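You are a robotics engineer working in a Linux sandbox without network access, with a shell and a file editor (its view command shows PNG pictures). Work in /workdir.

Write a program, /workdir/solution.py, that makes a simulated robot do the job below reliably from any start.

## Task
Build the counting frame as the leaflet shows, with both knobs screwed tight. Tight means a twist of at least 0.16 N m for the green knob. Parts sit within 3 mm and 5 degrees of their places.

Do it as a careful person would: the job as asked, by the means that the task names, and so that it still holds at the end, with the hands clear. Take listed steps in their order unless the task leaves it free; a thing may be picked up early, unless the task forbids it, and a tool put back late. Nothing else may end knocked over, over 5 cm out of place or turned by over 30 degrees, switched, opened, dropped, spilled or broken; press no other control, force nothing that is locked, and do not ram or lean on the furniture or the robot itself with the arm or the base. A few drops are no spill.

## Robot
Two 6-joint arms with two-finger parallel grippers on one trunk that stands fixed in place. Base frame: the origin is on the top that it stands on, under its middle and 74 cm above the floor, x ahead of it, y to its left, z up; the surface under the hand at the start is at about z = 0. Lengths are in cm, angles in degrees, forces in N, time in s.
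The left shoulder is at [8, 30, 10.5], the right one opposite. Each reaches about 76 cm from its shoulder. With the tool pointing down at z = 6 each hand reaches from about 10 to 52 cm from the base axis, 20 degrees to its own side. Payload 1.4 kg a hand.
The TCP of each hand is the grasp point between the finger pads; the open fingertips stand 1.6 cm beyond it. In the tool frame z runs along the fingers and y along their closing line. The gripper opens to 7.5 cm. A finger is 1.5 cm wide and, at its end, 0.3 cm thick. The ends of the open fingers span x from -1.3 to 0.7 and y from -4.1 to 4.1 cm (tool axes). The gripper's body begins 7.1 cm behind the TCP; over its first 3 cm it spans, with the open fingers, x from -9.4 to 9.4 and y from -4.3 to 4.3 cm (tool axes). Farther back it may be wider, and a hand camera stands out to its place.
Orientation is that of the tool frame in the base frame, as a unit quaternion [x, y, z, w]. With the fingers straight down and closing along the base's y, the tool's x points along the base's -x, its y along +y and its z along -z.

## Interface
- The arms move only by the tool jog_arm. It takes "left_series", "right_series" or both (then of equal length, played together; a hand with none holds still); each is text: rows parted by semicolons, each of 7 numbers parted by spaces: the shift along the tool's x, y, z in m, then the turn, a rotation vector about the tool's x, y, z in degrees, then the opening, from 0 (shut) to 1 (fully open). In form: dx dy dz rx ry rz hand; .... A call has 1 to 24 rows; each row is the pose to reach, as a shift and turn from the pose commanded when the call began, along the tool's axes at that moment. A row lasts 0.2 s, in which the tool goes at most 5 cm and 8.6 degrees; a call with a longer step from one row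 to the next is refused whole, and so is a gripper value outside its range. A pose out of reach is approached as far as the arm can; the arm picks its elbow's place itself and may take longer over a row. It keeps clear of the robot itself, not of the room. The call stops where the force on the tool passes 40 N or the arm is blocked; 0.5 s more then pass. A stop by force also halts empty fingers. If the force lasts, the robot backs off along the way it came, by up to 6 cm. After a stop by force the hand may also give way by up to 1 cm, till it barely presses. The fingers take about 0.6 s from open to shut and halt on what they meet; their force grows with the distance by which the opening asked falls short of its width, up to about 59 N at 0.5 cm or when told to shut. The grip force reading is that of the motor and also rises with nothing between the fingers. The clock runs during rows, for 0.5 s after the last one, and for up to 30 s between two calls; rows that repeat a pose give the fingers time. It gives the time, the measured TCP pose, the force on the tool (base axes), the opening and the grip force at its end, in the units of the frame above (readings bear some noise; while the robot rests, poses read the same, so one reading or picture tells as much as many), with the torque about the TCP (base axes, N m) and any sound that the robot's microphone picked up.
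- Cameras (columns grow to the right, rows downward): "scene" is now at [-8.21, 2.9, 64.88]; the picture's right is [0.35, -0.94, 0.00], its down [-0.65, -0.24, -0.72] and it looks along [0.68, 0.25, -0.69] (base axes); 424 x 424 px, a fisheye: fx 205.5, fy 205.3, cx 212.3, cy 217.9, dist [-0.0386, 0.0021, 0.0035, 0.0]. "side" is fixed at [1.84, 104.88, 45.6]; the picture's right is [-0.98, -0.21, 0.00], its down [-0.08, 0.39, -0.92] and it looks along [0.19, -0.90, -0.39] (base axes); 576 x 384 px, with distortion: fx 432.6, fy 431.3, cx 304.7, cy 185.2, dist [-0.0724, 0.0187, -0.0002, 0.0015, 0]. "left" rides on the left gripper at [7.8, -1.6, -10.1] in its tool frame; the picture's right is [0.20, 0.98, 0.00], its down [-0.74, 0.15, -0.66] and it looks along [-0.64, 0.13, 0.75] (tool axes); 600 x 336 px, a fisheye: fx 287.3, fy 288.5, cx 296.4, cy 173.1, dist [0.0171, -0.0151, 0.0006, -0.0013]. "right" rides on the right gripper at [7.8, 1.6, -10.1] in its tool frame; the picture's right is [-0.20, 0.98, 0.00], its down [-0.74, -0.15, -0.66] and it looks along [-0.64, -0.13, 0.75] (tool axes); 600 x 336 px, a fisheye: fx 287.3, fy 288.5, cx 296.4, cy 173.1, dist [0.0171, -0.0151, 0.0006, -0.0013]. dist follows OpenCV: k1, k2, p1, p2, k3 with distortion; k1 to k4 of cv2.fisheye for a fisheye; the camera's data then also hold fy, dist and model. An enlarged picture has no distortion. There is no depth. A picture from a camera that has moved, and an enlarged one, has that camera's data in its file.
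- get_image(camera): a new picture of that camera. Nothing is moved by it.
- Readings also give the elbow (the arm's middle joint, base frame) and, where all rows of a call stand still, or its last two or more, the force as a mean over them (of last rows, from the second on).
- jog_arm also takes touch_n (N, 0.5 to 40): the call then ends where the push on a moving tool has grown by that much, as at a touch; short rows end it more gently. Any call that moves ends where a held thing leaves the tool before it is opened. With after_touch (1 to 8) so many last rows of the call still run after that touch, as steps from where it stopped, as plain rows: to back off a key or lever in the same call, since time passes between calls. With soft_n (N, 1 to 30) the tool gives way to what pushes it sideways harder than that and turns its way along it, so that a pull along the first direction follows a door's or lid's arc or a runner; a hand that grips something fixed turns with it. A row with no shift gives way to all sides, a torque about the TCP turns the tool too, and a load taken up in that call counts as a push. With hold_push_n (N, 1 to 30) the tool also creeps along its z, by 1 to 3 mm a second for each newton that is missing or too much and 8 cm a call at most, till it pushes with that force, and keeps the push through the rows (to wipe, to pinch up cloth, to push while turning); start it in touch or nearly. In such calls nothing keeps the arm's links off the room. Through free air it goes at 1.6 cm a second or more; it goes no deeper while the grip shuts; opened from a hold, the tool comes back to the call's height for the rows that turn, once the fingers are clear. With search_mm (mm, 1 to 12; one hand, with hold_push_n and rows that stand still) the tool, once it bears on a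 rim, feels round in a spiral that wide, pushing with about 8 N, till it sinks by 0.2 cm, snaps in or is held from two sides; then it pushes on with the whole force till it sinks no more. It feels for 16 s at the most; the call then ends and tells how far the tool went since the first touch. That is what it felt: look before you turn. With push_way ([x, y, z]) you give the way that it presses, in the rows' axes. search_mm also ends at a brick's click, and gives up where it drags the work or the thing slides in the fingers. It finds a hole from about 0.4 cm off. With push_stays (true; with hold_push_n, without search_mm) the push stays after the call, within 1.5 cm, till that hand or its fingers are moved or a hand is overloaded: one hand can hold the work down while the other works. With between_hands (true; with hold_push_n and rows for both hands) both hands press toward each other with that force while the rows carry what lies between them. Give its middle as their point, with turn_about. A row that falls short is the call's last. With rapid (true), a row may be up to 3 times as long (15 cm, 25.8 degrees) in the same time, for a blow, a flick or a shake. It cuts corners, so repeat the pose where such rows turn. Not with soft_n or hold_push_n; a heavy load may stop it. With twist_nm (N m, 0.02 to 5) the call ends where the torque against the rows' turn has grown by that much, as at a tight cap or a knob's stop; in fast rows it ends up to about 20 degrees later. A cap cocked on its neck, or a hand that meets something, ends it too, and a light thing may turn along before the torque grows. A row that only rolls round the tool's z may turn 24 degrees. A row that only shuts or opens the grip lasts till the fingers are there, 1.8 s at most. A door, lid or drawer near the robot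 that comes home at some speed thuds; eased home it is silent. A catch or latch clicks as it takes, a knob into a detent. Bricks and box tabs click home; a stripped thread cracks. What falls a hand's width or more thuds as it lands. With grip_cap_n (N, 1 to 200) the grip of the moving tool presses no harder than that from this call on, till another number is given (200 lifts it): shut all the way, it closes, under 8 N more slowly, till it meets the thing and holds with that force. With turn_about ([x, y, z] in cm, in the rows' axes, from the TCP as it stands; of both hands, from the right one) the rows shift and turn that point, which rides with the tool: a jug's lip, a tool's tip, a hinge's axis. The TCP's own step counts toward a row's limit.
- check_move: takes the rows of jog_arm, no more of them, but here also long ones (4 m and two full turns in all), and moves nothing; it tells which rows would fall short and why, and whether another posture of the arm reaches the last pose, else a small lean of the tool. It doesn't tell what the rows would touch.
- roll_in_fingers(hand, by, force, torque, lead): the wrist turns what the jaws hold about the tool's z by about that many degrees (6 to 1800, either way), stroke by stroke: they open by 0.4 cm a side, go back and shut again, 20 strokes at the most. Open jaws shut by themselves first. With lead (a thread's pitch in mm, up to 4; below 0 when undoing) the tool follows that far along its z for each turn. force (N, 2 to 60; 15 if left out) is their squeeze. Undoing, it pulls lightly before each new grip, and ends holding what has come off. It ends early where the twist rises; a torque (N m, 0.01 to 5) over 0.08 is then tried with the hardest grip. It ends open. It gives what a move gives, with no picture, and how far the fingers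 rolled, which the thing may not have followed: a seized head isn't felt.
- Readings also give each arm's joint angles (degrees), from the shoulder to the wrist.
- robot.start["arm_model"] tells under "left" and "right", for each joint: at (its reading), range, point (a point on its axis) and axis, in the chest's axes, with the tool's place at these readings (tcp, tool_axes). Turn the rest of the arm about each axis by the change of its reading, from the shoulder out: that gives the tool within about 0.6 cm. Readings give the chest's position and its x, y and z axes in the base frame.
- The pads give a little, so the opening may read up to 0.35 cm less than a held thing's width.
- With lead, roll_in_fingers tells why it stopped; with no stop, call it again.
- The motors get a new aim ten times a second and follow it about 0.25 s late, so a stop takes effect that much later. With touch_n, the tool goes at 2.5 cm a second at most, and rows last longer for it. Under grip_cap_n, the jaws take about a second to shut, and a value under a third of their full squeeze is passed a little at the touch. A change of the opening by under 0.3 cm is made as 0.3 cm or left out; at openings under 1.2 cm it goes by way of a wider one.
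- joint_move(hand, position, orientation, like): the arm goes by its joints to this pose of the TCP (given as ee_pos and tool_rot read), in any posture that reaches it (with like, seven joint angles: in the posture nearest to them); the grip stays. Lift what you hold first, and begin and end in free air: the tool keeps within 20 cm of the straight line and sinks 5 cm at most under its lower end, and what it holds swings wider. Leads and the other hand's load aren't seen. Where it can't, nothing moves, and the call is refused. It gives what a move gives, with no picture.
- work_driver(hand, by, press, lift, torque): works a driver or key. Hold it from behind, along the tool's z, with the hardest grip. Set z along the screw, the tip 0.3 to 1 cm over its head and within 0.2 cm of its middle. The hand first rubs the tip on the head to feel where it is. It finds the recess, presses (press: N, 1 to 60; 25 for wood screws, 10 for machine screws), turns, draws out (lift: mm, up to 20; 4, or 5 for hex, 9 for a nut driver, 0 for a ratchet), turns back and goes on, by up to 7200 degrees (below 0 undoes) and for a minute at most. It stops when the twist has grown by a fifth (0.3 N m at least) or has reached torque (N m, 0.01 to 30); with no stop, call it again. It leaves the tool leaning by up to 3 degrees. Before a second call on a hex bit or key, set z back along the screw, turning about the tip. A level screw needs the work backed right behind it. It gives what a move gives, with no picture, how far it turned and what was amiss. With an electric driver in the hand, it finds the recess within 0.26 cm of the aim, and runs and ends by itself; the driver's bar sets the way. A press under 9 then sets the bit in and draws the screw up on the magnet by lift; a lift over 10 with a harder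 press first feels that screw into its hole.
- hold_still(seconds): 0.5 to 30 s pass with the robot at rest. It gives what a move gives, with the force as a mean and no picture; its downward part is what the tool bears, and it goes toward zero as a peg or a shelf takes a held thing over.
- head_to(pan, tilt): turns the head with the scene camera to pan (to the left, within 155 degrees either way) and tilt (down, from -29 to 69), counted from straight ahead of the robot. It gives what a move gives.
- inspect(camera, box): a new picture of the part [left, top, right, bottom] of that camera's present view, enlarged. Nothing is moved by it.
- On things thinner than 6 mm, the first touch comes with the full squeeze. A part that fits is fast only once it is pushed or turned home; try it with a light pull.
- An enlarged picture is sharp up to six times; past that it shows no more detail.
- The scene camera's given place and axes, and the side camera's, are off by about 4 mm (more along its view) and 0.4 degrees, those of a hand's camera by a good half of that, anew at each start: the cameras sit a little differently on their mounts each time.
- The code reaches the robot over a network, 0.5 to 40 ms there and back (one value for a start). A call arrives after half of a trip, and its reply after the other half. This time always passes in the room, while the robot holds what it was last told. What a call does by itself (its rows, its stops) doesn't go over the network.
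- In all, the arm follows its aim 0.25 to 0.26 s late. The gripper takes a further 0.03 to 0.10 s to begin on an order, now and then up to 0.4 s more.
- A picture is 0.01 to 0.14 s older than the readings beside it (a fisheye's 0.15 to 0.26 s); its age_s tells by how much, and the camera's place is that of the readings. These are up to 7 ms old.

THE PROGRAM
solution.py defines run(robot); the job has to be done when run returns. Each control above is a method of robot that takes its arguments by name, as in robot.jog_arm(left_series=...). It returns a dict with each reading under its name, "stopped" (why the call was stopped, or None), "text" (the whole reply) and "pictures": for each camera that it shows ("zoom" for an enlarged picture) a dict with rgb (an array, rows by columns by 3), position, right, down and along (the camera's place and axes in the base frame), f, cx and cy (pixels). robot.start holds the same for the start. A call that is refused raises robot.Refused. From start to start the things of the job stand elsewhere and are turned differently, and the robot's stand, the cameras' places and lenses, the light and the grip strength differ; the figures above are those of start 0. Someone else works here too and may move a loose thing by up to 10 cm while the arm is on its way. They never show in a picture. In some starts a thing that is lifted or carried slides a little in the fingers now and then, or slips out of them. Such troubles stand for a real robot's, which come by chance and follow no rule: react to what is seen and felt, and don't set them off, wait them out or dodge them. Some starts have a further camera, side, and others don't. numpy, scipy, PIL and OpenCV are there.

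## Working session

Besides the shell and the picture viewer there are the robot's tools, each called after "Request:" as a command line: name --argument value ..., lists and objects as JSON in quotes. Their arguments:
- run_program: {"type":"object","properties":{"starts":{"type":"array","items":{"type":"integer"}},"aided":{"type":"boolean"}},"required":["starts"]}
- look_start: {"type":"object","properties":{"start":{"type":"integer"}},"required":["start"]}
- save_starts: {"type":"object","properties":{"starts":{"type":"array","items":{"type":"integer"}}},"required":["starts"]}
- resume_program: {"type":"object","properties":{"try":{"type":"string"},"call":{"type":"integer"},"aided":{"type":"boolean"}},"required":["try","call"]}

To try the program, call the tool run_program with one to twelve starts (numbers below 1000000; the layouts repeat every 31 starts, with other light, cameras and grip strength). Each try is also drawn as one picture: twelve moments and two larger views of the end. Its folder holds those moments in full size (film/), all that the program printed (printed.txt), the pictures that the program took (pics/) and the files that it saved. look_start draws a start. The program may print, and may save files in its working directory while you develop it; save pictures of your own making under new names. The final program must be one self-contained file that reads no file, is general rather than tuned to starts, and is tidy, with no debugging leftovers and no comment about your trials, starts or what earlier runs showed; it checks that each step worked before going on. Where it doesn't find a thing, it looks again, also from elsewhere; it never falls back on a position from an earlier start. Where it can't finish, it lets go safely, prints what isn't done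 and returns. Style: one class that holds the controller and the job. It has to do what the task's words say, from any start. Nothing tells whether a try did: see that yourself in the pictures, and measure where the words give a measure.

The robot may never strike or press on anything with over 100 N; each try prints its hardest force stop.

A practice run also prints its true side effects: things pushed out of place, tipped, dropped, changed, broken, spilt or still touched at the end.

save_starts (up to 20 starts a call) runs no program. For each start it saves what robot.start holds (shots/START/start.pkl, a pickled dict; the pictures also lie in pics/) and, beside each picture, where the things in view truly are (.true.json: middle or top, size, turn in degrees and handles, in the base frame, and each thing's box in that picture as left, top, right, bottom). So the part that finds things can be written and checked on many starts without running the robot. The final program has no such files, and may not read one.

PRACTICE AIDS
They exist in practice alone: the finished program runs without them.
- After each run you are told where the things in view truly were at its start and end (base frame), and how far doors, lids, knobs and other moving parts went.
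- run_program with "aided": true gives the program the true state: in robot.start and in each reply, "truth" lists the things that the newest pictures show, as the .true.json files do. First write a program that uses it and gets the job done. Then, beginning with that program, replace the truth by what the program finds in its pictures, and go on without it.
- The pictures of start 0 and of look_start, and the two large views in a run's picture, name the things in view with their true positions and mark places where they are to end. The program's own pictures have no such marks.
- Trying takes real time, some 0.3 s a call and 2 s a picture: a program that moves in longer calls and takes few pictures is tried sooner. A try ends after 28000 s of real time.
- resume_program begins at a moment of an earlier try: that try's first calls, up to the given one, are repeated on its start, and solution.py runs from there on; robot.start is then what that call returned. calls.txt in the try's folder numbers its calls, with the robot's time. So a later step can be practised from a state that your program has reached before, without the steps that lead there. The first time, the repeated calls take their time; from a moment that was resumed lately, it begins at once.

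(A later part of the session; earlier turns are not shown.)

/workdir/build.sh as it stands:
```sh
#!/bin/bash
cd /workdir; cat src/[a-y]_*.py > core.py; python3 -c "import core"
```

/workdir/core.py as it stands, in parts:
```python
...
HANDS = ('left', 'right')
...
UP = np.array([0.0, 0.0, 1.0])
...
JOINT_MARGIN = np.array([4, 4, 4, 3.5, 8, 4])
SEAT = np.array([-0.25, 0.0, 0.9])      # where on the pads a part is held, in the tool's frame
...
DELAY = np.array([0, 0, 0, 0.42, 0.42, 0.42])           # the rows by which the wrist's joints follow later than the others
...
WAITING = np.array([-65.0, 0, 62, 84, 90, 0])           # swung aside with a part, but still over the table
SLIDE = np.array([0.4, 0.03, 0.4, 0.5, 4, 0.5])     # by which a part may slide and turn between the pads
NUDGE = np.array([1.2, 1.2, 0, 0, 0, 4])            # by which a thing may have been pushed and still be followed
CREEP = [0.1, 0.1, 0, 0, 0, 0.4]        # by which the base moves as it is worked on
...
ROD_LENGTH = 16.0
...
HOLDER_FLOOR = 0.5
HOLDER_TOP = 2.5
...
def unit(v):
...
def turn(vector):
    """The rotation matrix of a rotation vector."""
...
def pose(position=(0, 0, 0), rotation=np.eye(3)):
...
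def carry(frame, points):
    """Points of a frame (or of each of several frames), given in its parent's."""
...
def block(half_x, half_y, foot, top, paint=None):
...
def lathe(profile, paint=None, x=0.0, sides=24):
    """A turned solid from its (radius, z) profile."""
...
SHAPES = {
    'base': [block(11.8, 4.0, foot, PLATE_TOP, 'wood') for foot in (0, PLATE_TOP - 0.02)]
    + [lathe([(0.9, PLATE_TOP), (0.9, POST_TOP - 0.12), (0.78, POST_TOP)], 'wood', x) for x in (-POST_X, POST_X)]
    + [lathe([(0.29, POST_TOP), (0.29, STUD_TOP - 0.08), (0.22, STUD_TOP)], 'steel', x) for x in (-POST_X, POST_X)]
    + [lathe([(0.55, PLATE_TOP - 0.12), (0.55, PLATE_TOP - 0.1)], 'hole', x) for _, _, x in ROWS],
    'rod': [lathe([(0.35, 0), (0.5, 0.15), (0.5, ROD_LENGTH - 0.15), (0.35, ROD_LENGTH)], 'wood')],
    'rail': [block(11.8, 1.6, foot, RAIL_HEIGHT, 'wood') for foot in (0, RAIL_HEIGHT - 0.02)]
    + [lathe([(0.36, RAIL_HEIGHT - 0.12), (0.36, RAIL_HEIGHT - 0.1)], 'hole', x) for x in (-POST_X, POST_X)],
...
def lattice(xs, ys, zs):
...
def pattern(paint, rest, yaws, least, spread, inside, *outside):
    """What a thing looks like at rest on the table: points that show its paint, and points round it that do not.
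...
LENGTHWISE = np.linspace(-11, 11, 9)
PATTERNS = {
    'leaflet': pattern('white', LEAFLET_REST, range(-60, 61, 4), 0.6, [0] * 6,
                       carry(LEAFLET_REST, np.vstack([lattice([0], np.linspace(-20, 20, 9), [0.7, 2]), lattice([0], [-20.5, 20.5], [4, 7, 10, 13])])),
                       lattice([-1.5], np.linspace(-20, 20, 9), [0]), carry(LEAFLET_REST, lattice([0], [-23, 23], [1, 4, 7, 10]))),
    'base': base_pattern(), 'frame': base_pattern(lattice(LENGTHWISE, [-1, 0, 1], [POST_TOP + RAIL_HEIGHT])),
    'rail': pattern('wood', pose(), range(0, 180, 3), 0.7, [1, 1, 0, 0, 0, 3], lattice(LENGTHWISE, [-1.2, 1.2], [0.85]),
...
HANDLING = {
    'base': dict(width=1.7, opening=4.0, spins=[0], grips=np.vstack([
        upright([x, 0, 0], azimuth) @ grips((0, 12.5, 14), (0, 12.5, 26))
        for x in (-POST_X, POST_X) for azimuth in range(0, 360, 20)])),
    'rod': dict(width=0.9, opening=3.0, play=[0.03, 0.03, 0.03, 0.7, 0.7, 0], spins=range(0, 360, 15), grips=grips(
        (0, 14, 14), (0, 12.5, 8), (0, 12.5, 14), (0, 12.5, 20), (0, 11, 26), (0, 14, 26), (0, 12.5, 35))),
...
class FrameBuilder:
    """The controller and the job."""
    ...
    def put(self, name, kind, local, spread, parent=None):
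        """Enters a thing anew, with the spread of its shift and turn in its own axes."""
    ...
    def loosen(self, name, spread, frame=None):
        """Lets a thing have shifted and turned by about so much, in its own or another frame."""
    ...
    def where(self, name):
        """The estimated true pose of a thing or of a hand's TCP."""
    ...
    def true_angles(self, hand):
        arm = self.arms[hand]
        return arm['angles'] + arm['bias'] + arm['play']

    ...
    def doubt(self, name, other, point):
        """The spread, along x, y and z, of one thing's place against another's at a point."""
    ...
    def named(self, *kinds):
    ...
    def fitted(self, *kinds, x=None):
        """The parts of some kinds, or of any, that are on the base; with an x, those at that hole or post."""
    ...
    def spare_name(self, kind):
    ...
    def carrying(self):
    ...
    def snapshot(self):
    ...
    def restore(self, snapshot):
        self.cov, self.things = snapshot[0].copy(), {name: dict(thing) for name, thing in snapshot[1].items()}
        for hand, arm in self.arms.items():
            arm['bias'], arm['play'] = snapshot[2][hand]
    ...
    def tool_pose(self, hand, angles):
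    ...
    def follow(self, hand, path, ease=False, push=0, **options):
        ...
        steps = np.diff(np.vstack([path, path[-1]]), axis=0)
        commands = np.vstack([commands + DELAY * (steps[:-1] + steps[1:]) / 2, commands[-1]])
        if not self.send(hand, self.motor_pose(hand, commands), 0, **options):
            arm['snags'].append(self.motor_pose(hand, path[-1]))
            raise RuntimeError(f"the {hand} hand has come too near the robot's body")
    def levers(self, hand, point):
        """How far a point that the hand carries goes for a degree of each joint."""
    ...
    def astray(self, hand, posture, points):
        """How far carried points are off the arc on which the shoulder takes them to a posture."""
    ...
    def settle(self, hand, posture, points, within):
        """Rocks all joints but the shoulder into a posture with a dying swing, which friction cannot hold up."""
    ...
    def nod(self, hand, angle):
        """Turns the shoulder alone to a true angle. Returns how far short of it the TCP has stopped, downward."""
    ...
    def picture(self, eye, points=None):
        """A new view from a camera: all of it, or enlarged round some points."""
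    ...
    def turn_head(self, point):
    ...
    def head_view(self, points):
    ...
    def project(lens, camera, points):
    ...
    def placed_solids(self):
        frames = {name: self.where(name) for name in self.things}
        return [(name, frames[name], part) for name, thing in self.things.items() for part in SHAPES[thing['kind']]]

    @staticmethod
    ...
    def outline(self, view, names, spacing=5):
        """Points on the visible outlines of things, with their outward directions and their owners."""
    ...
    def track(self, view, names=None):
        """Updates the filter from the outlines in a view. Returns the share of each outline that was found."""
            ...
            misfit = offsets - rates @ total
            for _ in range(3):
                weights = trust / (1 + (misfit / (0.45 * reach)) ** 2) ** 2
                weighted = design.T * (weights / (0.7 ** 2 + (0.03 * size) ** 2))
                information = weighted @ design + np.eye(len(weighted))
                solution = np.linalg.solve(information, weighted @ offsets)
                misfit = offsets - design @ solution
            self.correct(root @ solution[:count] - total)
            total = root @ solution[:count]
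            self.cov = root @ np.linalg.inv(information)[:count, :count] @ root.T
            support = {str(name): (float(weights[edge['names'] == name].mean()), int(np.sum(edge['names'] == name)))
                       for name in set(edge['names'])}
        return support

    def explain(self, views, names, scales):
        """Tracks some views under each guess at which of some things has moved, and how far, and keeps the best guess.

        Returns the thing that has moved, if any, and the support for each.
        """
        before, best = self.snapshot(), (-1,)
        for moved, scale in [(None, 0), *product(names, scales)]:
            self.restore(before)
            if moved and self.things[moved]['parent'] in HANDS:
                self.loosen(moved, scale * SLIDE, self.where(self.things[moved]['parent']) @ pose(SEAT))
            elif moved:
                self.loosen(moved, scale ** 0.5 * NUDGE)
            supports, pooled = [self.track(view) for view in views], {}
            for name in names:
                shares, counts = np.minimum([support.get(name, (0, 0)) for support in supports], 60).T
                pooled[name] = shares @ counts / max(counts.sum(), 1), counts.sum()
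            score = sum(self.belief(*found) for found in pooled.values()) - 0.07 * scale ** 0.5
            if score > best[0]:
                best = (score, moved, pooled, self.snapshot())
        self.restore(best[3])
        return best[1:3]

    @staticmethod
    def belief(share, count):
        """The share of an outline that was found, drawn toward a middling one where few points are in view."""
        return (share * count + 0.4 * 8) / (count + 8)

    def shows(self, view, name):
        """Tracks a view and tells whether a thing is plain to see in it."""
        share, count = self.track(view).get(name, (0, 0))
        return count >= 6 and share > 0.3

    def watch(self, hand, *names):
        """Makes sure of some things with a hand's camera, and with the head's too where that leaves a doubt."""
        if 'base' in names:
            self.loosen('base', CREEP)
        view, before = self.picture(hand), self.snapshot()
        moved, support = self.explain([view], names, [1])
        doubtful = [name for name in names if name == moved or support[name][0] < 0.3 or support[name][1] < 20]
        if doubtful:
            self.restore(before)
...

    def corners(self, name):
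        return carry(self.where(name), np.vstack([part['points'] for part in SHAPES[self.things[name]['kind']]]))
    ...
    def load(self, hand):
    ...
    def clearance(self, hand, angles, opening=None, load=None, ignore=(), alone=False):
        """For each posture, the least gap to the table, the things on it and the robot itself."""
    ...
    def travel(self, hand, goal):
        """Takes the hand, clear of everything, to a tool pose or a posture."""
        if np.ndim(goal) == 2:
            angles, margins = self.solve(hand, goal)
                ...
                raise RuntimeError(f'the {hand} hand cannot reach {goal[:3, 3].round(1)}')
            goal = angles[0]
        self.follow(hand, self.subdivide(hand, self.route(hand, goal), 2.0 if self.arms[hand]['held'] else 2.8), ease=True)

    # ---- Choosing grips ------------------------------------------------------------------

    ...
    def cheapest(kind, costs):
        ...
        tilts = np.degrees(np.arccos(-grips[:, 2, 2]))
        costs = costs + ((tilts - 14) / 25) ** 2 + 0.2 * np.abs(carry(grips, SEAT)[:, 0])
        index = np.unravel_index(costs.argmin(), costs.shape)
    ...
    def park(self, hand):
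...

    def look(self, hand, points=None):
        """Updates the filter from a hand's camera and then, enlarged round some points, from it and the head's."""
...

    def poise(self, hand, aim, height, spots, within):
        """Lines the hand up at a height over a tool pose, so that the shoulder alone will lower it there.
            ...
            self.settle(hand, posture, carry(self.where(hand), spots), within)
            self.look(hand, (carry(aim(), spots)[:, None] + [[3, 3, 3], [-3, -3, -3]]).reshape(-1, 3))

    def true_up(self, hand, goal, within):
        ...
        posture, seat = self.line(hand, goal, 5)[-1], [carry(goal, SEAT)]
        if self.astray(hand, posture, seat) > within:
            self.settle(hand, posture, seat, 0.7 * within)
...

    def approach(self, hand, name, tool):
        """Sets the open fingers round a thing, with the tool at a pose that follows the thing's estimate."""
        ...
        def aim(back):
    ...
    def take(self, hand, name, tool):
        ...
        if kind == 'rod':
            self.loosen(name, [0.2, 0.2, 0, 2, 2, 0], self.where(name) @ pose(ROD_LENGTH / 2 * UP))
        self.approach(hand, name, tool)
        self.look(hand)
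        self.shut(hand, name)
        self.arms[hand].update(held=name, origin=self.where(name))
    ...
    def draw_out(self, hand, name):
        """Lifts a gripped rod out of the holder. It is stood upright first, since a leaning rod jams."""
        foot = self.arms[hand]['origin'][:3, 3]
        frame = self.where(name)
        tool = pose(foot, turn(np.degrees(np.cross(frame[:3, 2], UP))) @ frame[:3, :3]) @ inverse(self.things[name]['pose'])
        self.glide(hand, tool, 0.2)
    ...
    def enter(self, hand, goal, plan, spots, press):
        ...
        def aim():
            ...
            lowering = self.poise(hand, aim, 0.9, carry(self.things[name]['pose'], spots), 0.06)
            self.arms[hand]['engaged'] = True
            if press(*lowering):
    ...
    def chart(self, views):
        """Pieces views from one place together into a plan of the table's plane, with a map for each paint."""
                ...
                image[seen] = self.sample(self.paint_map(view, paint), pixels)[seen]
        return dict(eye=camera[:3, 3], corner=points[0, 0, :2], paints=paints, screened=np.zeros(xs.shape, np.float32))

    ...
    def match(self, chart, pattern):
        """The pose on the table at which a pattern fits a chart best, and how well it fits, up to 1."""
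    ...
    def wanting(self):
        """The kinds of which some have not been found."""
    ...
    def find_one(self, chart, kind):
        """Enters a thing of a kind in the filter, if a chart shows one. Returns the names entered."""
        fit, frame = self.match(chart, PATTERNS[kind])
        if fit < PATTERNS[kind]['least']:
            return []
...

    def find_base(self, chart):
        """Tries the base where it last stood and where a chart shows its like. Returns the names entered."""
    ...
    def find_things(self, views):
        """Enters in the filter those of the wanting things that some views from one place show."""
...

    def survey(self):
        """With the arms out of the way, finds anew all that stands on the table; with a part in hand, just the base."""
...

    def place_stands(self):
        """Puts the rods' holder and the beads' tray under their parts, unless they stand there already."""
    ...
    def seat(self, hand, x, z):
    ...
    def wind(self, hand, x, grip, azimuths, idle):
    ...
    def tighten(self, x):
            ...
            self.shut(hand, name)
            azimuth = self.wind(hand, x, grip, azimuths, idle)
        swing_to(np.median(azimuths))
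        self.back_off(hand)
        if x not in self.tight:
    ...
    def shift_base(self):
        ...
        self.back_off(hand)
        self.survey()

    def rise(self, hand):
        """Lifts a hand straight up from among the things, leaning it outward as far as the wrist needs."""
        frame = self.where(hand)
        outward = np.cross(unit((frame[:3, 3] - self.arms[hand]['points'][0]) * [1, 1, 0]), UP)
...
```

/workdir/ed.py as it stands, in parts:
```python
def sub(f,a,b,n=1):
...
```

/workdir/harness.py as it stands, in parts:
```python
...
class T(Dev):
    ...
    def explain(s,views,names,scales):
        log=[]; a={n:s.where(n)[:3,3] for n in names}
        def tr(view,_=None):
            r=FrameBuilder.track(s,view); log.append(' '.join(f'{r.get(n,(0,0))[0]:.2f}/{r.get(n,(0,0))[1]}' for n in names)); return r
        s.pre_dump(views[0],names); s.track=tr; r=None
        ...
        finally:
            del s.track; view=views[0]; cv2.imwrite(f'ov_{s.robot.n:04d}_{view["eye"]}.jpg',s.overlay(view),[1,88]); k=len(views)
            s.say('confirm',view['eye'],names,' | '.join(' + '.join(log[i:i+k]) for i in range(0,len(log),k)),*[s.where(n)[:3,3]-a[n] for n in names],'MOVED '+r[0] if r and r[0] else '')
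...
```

```bash
cd /workdir; cp core.py core_g.py; cat > /tmp/e.py <<'E'
from ed import *
sub('a',"""    'rail': [block(11.8, 1.6""","""    'standing rod': [lathe([(0.5, HOLDER_TOP - HOLDER_FLOOR + 0.1), (0.5, ROD_LENGTH - 0.15), (0.35, ROD_LENGTH)], 'wood')],
    'rail': [block(11.8, 1.6""")
sub('a',"""SLIDE = np""","""LOOKOUTS = np.array([[-70, -25, 35, 45, 60, -105], [70, 35, 95, 76, 120, 105]])       # the range of postures to look from
SLIDE = np""")
sub('b',"""        self.cov, self.things = snapshot[0].copy(), {name: dict(thing) for name, thing in snapshot[1].items()}
""","""        self.cov = np.pad(snapshot[0], (0, len(self.cov) - len(snapshot[0])))
        self.things = {name: dict(thing) for name, thing in snapshot[1].items()}
""")
sub('c',"""        commands = np.vstack([commands + DELAY * (steps[:-1] + steps[1:]) / 2, commands[-1]])
""","""        commands = np.vstack([commands + DELAY * (steps[:-1] + steps[1:]) / 2, commands[-1]])
        commands = np.clip(commands, arm['low'] - JOINT_MARGIN + 0.5, arm['high'] + JOINT_MARGIN - 0.5)
""")
sub('d',"""        frames = {name: self.where(name) for name in self.things}
        return [(name, frames[name], part) for name, thing in self.things.items() for part in SHAPES[thing['kind']]]
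""","""        solids = []
        for name, thing in self.things.items():
            frame, standing = self.where(name), thing['kind'] == 'rod' and thing['parent'] is None
            solids += [(name, frame, part) for part in SHAPES['standing rod' if standing else thing['kind']]]
        return solids
""")
between('d',"    def explain(","    def corners(",'''    def explain(self, views, names, scales):
        """Tracks some views under each guess at which of some things has moved, and how far, and keeps the best guess.

        Returns the thing that has moved, if any, and for each thing its support in all views and its least belief in one.
        """
        before, best = self.snapshot(), (-1,)
        for moved, scale in [(None, 0), *product(names, scales)]:
            self.restore(before)
            if moved and self.things[moved]['parent'] in HANDS:
                self.loosen(moved, scale * SLIDE, self.where(self.things[moved]['parent']) @ pose(SEAT))
            elif moved:
                self.loosen(moved, scale ** 0.5 * NUDGE)
            supports, pooled, least = [self.track(view) for view in views], {}, {}
            for name in names:
                shares, counts = np.minimum([support.get(name, (0, 0)) for support in supports], 60).T
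                pooled[name] = shares @ counts / max(counts.sum(), 1), counts.sum()
                least[name] = self.belief(shares, counts).min()
            score = sum(self.belief(*found) for found in pooled.values()) - 0.07 * scale ** 0.5
            if score > best[0]:
                best = (score, moved, pooled, least, self.snapshot())
        self.restore(best[4])
        return best[1:4]

    @staticmethod
    def belief(share, count):
        """The share of an outline that was found, drawn toward a middling one where few points are in view."""
        return (share * count + 0.4 * 8) / (count + 8)

    def shows(self, view, name):
        """Tracks a view and tells whether a thing is plain to see in it."""
        share, count = self.track(view).get(name, (0, 0))
        return count >= 6 and share > 0.3

    def watch(self, hand, *names):
        """Makes sure of some things with a hand's camera, and with the head's too where that leaves a doubt.

        A rod always does, as one view tells little of how it leans.
        """
        if 'base' in names:
            self.loosen('base', CREEP)
        view, before = self.picture(hand), self.snapshot()
        moved, support, _ = self.explain([view], names, [1])
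        doubtful = [name for name in names
                    if name == moved or support[name][0] < 0.3 or support[name][1] < 20 or self.things[name]['kind'] == 'rod']
        if doubtful:
            self.restore(before)
            views = [self.head_view(np.vstack([self.corners(name) for name in doubtful])), view]
            before = self.snapshot()
            support = self.explain(views, names, [1, 3])[1]
            for name in names:
                if self.belief(*support[name]) < 0.23 and self.things[name]['parent'] not in HANDS:
                    self.restore(before)
                    raise RuntimeError(f'the {name} is not where it was')

    def look(self, hand):
        self.track(self.picture(hand))

    def peer(self, hand, points):
        """Looks closely, with a hand's camera and the head's, at the part in that hand and round some points."""
        name, points = self.arms[hand]['held'], (points[:, None] + [[3, 3, 3], [-3, -3, -3]]).reshape(-1, 3)
        views = [self.picture(hand), self.picture(hand, points), self.head_view(points)]
        before = self.snapshot()
        if self.explain(views, [name], [])[2][name] < 0.22:
            self.restore(before)
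            if self.explain(views, [name], [1, 3])[2][name] < 0.12:
                self.restore(before)
                raise RuntimeError(f'the {name} is not seen in the {hand} hand')

''')
sub('e',"""            goal = angles[0]
        self.follow""","""            goal = angles[0]
        else:
            goal = np.clip(goal, arm['low'] + arm['bias'], arm['high'] + arm['bias'])
        self.follow""")
sub('e',"""        if np.ndim(goal) == 2:""","""        arm = self.arms[hand]
        if np.ndim(goal) == 2:""")
sub('e',"2.0 if self.arms[hand]['held'] else","2.0 if arm['held'] else")
between('f',"    def look(self, hand, points","    def poise(","")
sub('f',"""            self.look(hand, (carry(aim(), spots)[:, None] + [[3, 3, 3], [-3, -3, -3]]).reshape(-1, 3))
""","""            self.peer(hand, carry(aim(), spots))
""")
between('f',"        if self.astray(hand, posture, seat) > within:","    def approach(","""        for _ in range(3):
            if self.astray(hand, posture, seat) > within:
                self.settle(hand, posture, seat, 0.7 * within)
            if abs(posture[1] - self.true_angles(hand)[1]) * np.linalg.norm(self.levers(hand, seat[0])[1]) > within:
                self.nod(hand, posture[1])
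            miss = np.linalg.norm(carry(self.where(hand), SEAT) - seat[0])
            if miss < 0.45:
                break
        if miss > 0.75:
            raise RuntimeError(f'the {hand} hand does not get to {seat[0].round(1)}')

""")
sub('f',"[0.2, 0.2, 0, 2, 2, 0]","[0.2, 0.2, 0, 1.5, 1.5, 0]")
sub('f',"turn(np.degrees(np.cross(frame[:3, 2], UP))) @","turn(0.7 * np.degrees(np.cross(frame[:3, 2], UP))) @")
sub('f',"It is stood upright first,","It is stood more upright first,")
sub('f',"self.arms[hand]['engaged'] = True","self.arms[hand]['engaged'] = self.load(hand)[0] in ('rail', 'knob')       # these may hold on to the base")
sub('f',"""            self.look(hand)
            return self.where(name)[2, 3] < goal()""","""            self.peer(hand, carry(self.where(name), spots))
            return self.where(name)[2, 3] < goal()""")
sub('f',"""        costs = costs + ((tilts - 14) / 25) ** 2 +""","""        costs = costs + ((tilts - 14) / (14 if kind == 'rod' else 25)) ** 2 +""")
sub('g',"return dict(eye=camera[:3, 3], corner=points[0, 0, :2], paints=paints, screened=np.zeros(xs.shape, np.float32))",
"""return dict(views=views, eye=camera[:3, 3], corner=points[0, 0, :2], paints=paints,
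                    screened=np.zeros(xs.shape, np.float32))""")
between('g',"        fit, frame = self.match(chart, PATTERNS[kind])\n","    def find_base(","""        pattern, name, before = PATTERNS[kind], self.spare_name(kind), self.snapshot()
        fit, frame = self.match(chart, pattern)
        if fit < pattern['least']:
            return []
        self.put(name, kind, frame, pattern['spread'])
        view = max(chart['views'], key=lambda view: (len(self.outline(view, [name])['points']), view['focal'][0]))
        support, frame = self.track(view, [name]).get(name, (0, 0)), self.where(name)
        self.restore(before)
        if self.belief(*support) < 0.25:
            return []
        self.put(name, kind, frame, pattern['spread'])
        return [name]

""")
between('g',"    def survey(","    def place_stands(",'''    def vantage(self, hand, points):
        """A posture, high over the table, from which a hand's camera looks well down on most of some points."""
        def worth(camera):
            pixels = self.project(self.lenses[hand], camera, points) / self.lenses[hand]['size']
            seen = np.all((pixels > 0.08) & (pixels < [0.92, 0.6]), axis=1)
            return np.mean(seen * unit(camera[:3, 3] - points)[:, 2] ** 0.5)

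        postures = self.random.uniform(*LOOKOUTS, (1000, 6))
        tools = self.tool_pose(hand, postures)
        usable = (tools[:, 2, 3] > 24) & (self.clearance(hand, postures) > 3)
        return postures[np.argmax(usable * [worth(camera) for camera in tools @ self.things[hand + ' eye']['pose']])]

    def gauge(self, hand):
        """Learns an arm's errors from views of the base, which cannot be taken for anything else."""
        slot = self.slots[hand, 'bias']
        for _ in range(3):
            if self.cov[slot, slot].max() < 1.5 ** 2:
                break
            self.travel(hand, self.vantage(hand, self.corners('base')[::12]))
            view, before = self.picture(hand), self.snapshot()
            if self.belief(*self.track(view).get('base', (0, 0))) < 0.45:
                self.restore(before)
        self.park(hand)

    def survey(self):
        """With the arms out of the way, finds anew all that stands on the table; with a part in hand, just the base.

        What the head does not find is looked for with the hands' cameras.
        """
        for hand in HANDS:
            self.park(hand)
        for name in self.named(*HANDLING):
            if name != 'base' and self.things[name]['parent'] is None and not self.carrying():
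                del self.things[name]
        self.adrift = {'base'} & set(self.things)
        self.turn_head([35, 5, 0])
        tiles = [lattice([x - 15, x + 15], [y - 21, y + 21], [0]) for x in (17, 43) for y in (-35, 5, 45)]
        self.find_things([self.picture('scene')] + [self.picture('scene', tile) for tile in tiles])
        self.place_stands()
        free = [hand for hand in HANDS if not self.arms[hand]['held']]
        for hand in free if 'base' not in self.wanting() else ():
            self.gauge(hand)
        for y, hand in product((0, 25, 45), free):
            if set(self.wanting()) <= {'leaflet'}:
                break
            side = np.sign(self.arms[hand]['points'][0, 1])
            self.travel(hand, self.vantage(hand, lattice(range(15, 50, 8), side * y + np.arange(-20, 21, 8), [0, 12])))
            self.look(hand)
            self.find_things([self.picture(hand)])
            self.place_stands()
            self.park(hand)
        if 'base' in self.wanting():
            raise RuntimeError('the base was not found')

''')
sub('h',"""            azimuth = self.wind(hand, x, grip, azimuths, idle)
""","""            azimuth = self.wind(hand, x, grip, azimuths, idle)
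            self.setbacks = 0
""")
sub('h',"""        self.survey()
        if not self.fitted('rail') and not""","""        self.survey()
        for hand, arm in self.arms.items():
            if arm['held']:
                self.watch(hand, arm['held'])
        if not self.fitted('rail') and not""")
sub('harness.py',"a={n:s.where(n)[:3,3] for n in names}\n        def tr","a={n:s.where(n)[:3,3] for n in names}; dv=views[0]\n        def tr")
sub('harness.py',"r=FrameBuilder.track(s,view); log.append","r=FrameBuilder.track(s,view); log.append")
sub('harness.py',"""del s.track; view=views[0]; cv2.imwrite(f'ov_{s.robot.n:04d}_{view["eye"]}.jpg',s.overlay(view),[1,88]); k=len(views)""","""del s.track; view=views[0]; k=len(views)
            for i,v in enumerate(views): cv2.imwrite(f'ov_{s.robot.n:04d}_{v["eye"]}{i or ""}.jpg',s.overlay(v),[1,88])""")
E
PYTHONPATH=. python3 /tmp/e.py; ./build.sh; python3 t57.py; python3 - <<'E'
import sys; sys.path.insert(0,'/workdir')
from t32 import *
from t56 import *
b,views,tr=survey_state('runs/039_start18')
print(b.corners('base')[::12].round(0).T)
for h in HANDS:
    for pts in (b.corners('base')[::12],)+tuple(lattice(range(15, 50, 8), (1 if h=='left' else -1) * y + np.arange(-20, 21, 8), [0, 12]) for y in (0,25,45)):
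        t=time.time(); p=b.vantage(h,pts); cam=b.tool_pose(h,p)@b.things[h+' eye']['pose']; px=b.project(b.lenses[h],cam,pts)/b.lenses[h]['size']
        print(h,p.round(),cam[:3,3].round(),cam[:3,2].round(2),np.all((px>.02)&(px<[.98,.7]),axis=1).mean().round(2),round(time.time()-t,1))
E
```

```text
035_start12  | -0.00  0.18 0/1.2 | -0.03  0.15 0/1.3 |  0.18  0.06 0/0.5
035_start14  |  0.54  0.16 3/3.5 |  0.24  0.26 0/1.6 |  0.20 -0.00 0/0.8
035_start15  |  0.29  0.21 0/1.7 |  0.02  0.29 0/2.1 |  0.39  0.26 0/2.8
036_start11  |  0.18  0.21 0/0.6 |  0.04  0.20 0/0.6 |  0.11  0.10 0/0.8
036_start5   | -0.06  0.22 0/1.3 |  0.10  0.11 0/0.7 |  0.34  0.16 4/2.7
036_start7   |  0.02  0.19 0/0.9 |  0.25  0.24 0/0.5 |  0.24  0.24 0/0.5
039_start10  | -0.04 -0.04 0/0.8 |  0.12 -0.06 0/0.4 | -0.05 -0.01 0/0.6
039_start13  |  0.21  0.07 0/0.7 |  0.06  0.01 0/0.7 |  0.13  0.02 0/0.3
039_start16  | -0.01 -0.08 0/1.9 | -0.07 -0.06 0/1.4
039_start18  | -0.08 -0.07 0/0.9 |  0.12 -0.09 0/0.5 |  0.06 -0.12 0/0.5
039_start19  |  0.28  0.12 0/1.3 |  0.35  0.14 5/4.3 | -0.05  0.17 0/1.3
039_start2   |  0.01  0.21 4/3.9 |  0.18  0.17 4/3.1 | -0.07  0.26 4/4.0
039_start20  | -0.17 -0.04 0/1.3 |  0.09  0.05 0/0.9 | -0.12  0.08 0/0.9
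039_start21  | -0.09  0.06 0/1.5 |  0.11  0.12 0/0.3 | -0.06  0.01 0/0.7
039_start22  |  0.19  0.28 0/1.6 |  0.31  0.08 0/1.2 |  0.65  0.02 0/0.7
039_start23  | -0.12 -0.13 0/1.0 | -0.11 -0.01 0/0.8 |  0.09  0.13 0/2.9
039_start25  |  0.19  0.03 0/0.7 |  0.02  0.14 0/0.5 |  0.08  0.05 0/2.4
039_start8   |  0.19  0.22 0/1.2 |  0.03  0.26 0/0.6 |  0.22  0.12 0/1.9
Dev 53 mean [0.11 0.1  0.9 ] sd [0.17 0.11 0.77] max [0.65 0.29 2.9 ]
[[12. 36. 13. 14. 13. 14. 13. 14. 32. 33. 32. 33. 32. 33. 13. 14. 13. 14. 13. 14. 33. 33. 33. 33. 33. 33. 18. 19. 18. 19. 23. 24. 23. 24. 28. 28. 28. 28.]
 [-3.  1.  2.  1.  2.  1.  2.  1.  6.  4.  6.  4.  6.  4.  1.  1.  1.  1.  1.  1.  5.  5.  5.  5.  5.  5.  3.  2.  3.  2.  4.  3.  4.  3.  4.  4.  4.  4.]
 [-0.  3.  3.  3. 16. 16. 16. 16.  3.  3. 16. 16. 16. 16. 16. 16. 19. 19. 19. 19. 16. 16. 19. 19. 19. 19.  3.  3.  3.  3.  3.  3.  3.  3.  3.  3.  3.  3.]]
left [-31.  33.  89.  69. 102. -51.] [26. 53. 15.] [ 0.43 -0.04 -0.9 ] 0.0 0.5
left [ 56.  34.  91.  56.  85. -54.] [30.  9.  9.] [-0.17 -0.67 -0.72] 0.15 0.4
left [-11.  32.  80.  60. 108.  65.] [47. 28. 12.] [ 0.06  0.87 -0.5 ] 0.12 0.4
left [  0.  29.  90.  55. 102.  95.] [50. 19. 11.] [-0.12  0.77 -0.62] 0.12 0.4
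right [-58.  25.  85.  57. 112. -19.] [ 17. -58.  16.] [ 0.24 -0.79 -0.56] 0.0 0.5
right [  5.  29.  94.  50.  78. -64.] [ 41. -35.   8.] [ 0.42  0.7  -0.57] 0.13 0.4
right [ -7.  32.  87.  45.  78. -59.] [ 42. -42.   8.] [ 0.67  0.56 -0.49] 0.13 0.4
right [33. 30. 89. 57. 98. 52.] [30. -3. 11.] [ 0.66 -0.39 -0.64] 0.08 0.4/workdir/core.py:1561: RuntimeWarning: invalid value encountered in sqrt
  return np.mean(seen * unit(camera[:3, 3] - points)[:, 2] ** 0.5)
```

```bash
cd /workdir; cat > /tmp/e.py <<'E'
from ed import *
sub('g',"unit(camera[:3, 3] - points)[:, 2] ** 0.5)","(1 + unit(camera[:3, 3] - points)[:, 2]))")
sub('g',"self.corners('base')[::12]","carry(self.where('base'), lattice(LENGTHWISE, [-4, 4], [0, 4, 16]))")
E
PYTHONPATH=. python3 /tmp/e.py; ./build.sh; python3 - <<'E'
import sys; sys.path.insert(0,'/workdir')
from t32 import *
from t56 import *
for st in (18,22):
  b,views,tr=survey_state(f'runs/039_start{st}')
  for h in HANDS:
    for pts in (carry(b.where('base'), lattice(LENGTHWISE, [-4, 4], [0, 4, 16])),)+tuple(lattice(range(15, 50, 8), (1 if h=='left' else -1) * y + np.arange(-20, 21, 8), [0, 12]) for y in (0,25,45)):
        t=time.time(); p=b.vantage(h,pts); cam=b.tool_pose(h,p)@b.things[h+' eye']['pose']; px=b.project(b.lenses[h],cam,pts)/b.lenses[h]['size']
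        print(h,p.round(),cam[:3,3].round(),cam[:3,2].round(2),np.all((px>.02)&(px<[.98,.7]),axis=1).mean().round(2),round(time.time()-t,1))
E
```

```text
left [52. -6. 72. 67. 95. 97.] [16. -3. 44.] [ 0.77  0.13 -0.63] 0.98 0.5
left [  63.  -14.   86.   75.  102. -104.] [29. 15. 41.] [-0.23 -0.62 -0.75] 0.75 0.4
left [ -2. -21.  95.  73.  71.  88.] [27. 17. 41.] [ 0.41  0.38 -0.83] 0.65 0.4
left [ -9. -22.  75.  73. 108.  98.] [31. 24. 47.] [ 0.17  0.86 -0.48] 0.8 0.4
right [56. -2. 73. 71. 66. 64.] [ 9. -2. 41.] [ 0.62  0.44 -0.65] 0.96 0.4
right [ 40. -17.  68.  73.  71.  87.] [11. -7. 51.] [ 0.78  0.18 -0.6 ] 0.82 0.4
right [ -1. -25.  86.  72.  66.  88.] [ 23. -16.  46.] [ 0.6  -0.3  -0.74] 0.67 0.4
right [-45.  -2.  80.  75.  73.  72.] [ 35. -39.  38.] [ 0.05 -0.63 -0.78] 0.63 0.4
left [ 45. -18.  89.  73. 118. -86.] [28. 28. 42.] [ 0.36 -0.65 -0.68] 0.96 0.4
left [  0. -19.  88.  67.  75. -82.] [29. 40. 36.] [ 0.55 -0.8  -0.26] 0.85 0.4
left [ 57.  -2.  82.  68. 119.  78.] [17. -2. 30.] [ 0.89  0.35 -0.29] 0.65 0.4
left [-47. -21.  81.  74.  69. 101.] [29. 35. 49.] [ 0.12  0.56 -0.82] 0.78 0.4
right [ 48.   3.  35.  68.  76. 103.] [14. -2. 61.] [ 0.81  0.3  -0.51] 1.0 0.4
right [ 46. -22.  91.  73. 107. -59.] [ 23. -28.  36.] [ 0.44  0.8  -0.41] 0.82 0.4
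right [ 28. -21.  90.  73.  93.  66.] [ 18. -11.  36.] [ 0.81 -0.34 -0.48] 0.62 0.4
right [-27. -21.  89.  68.  94.  96.] [ 34. -31.  41.] [-0.01 -0.75 -0.66] 0.7 0.4
```

```bash
cd /workdir; cat stub_dev.py; cat > solution.py <<'E'
import sys
sys.path.insert(0,'/workdir')
from harness import *
def run(robot): go(robot,dump=True,skip=('bead','rail','knob'))
E
```

```text
import sys; sys.path.insert(0,'/workdir')
from harness import *
def run(robot): go(robot,dump=True)
```

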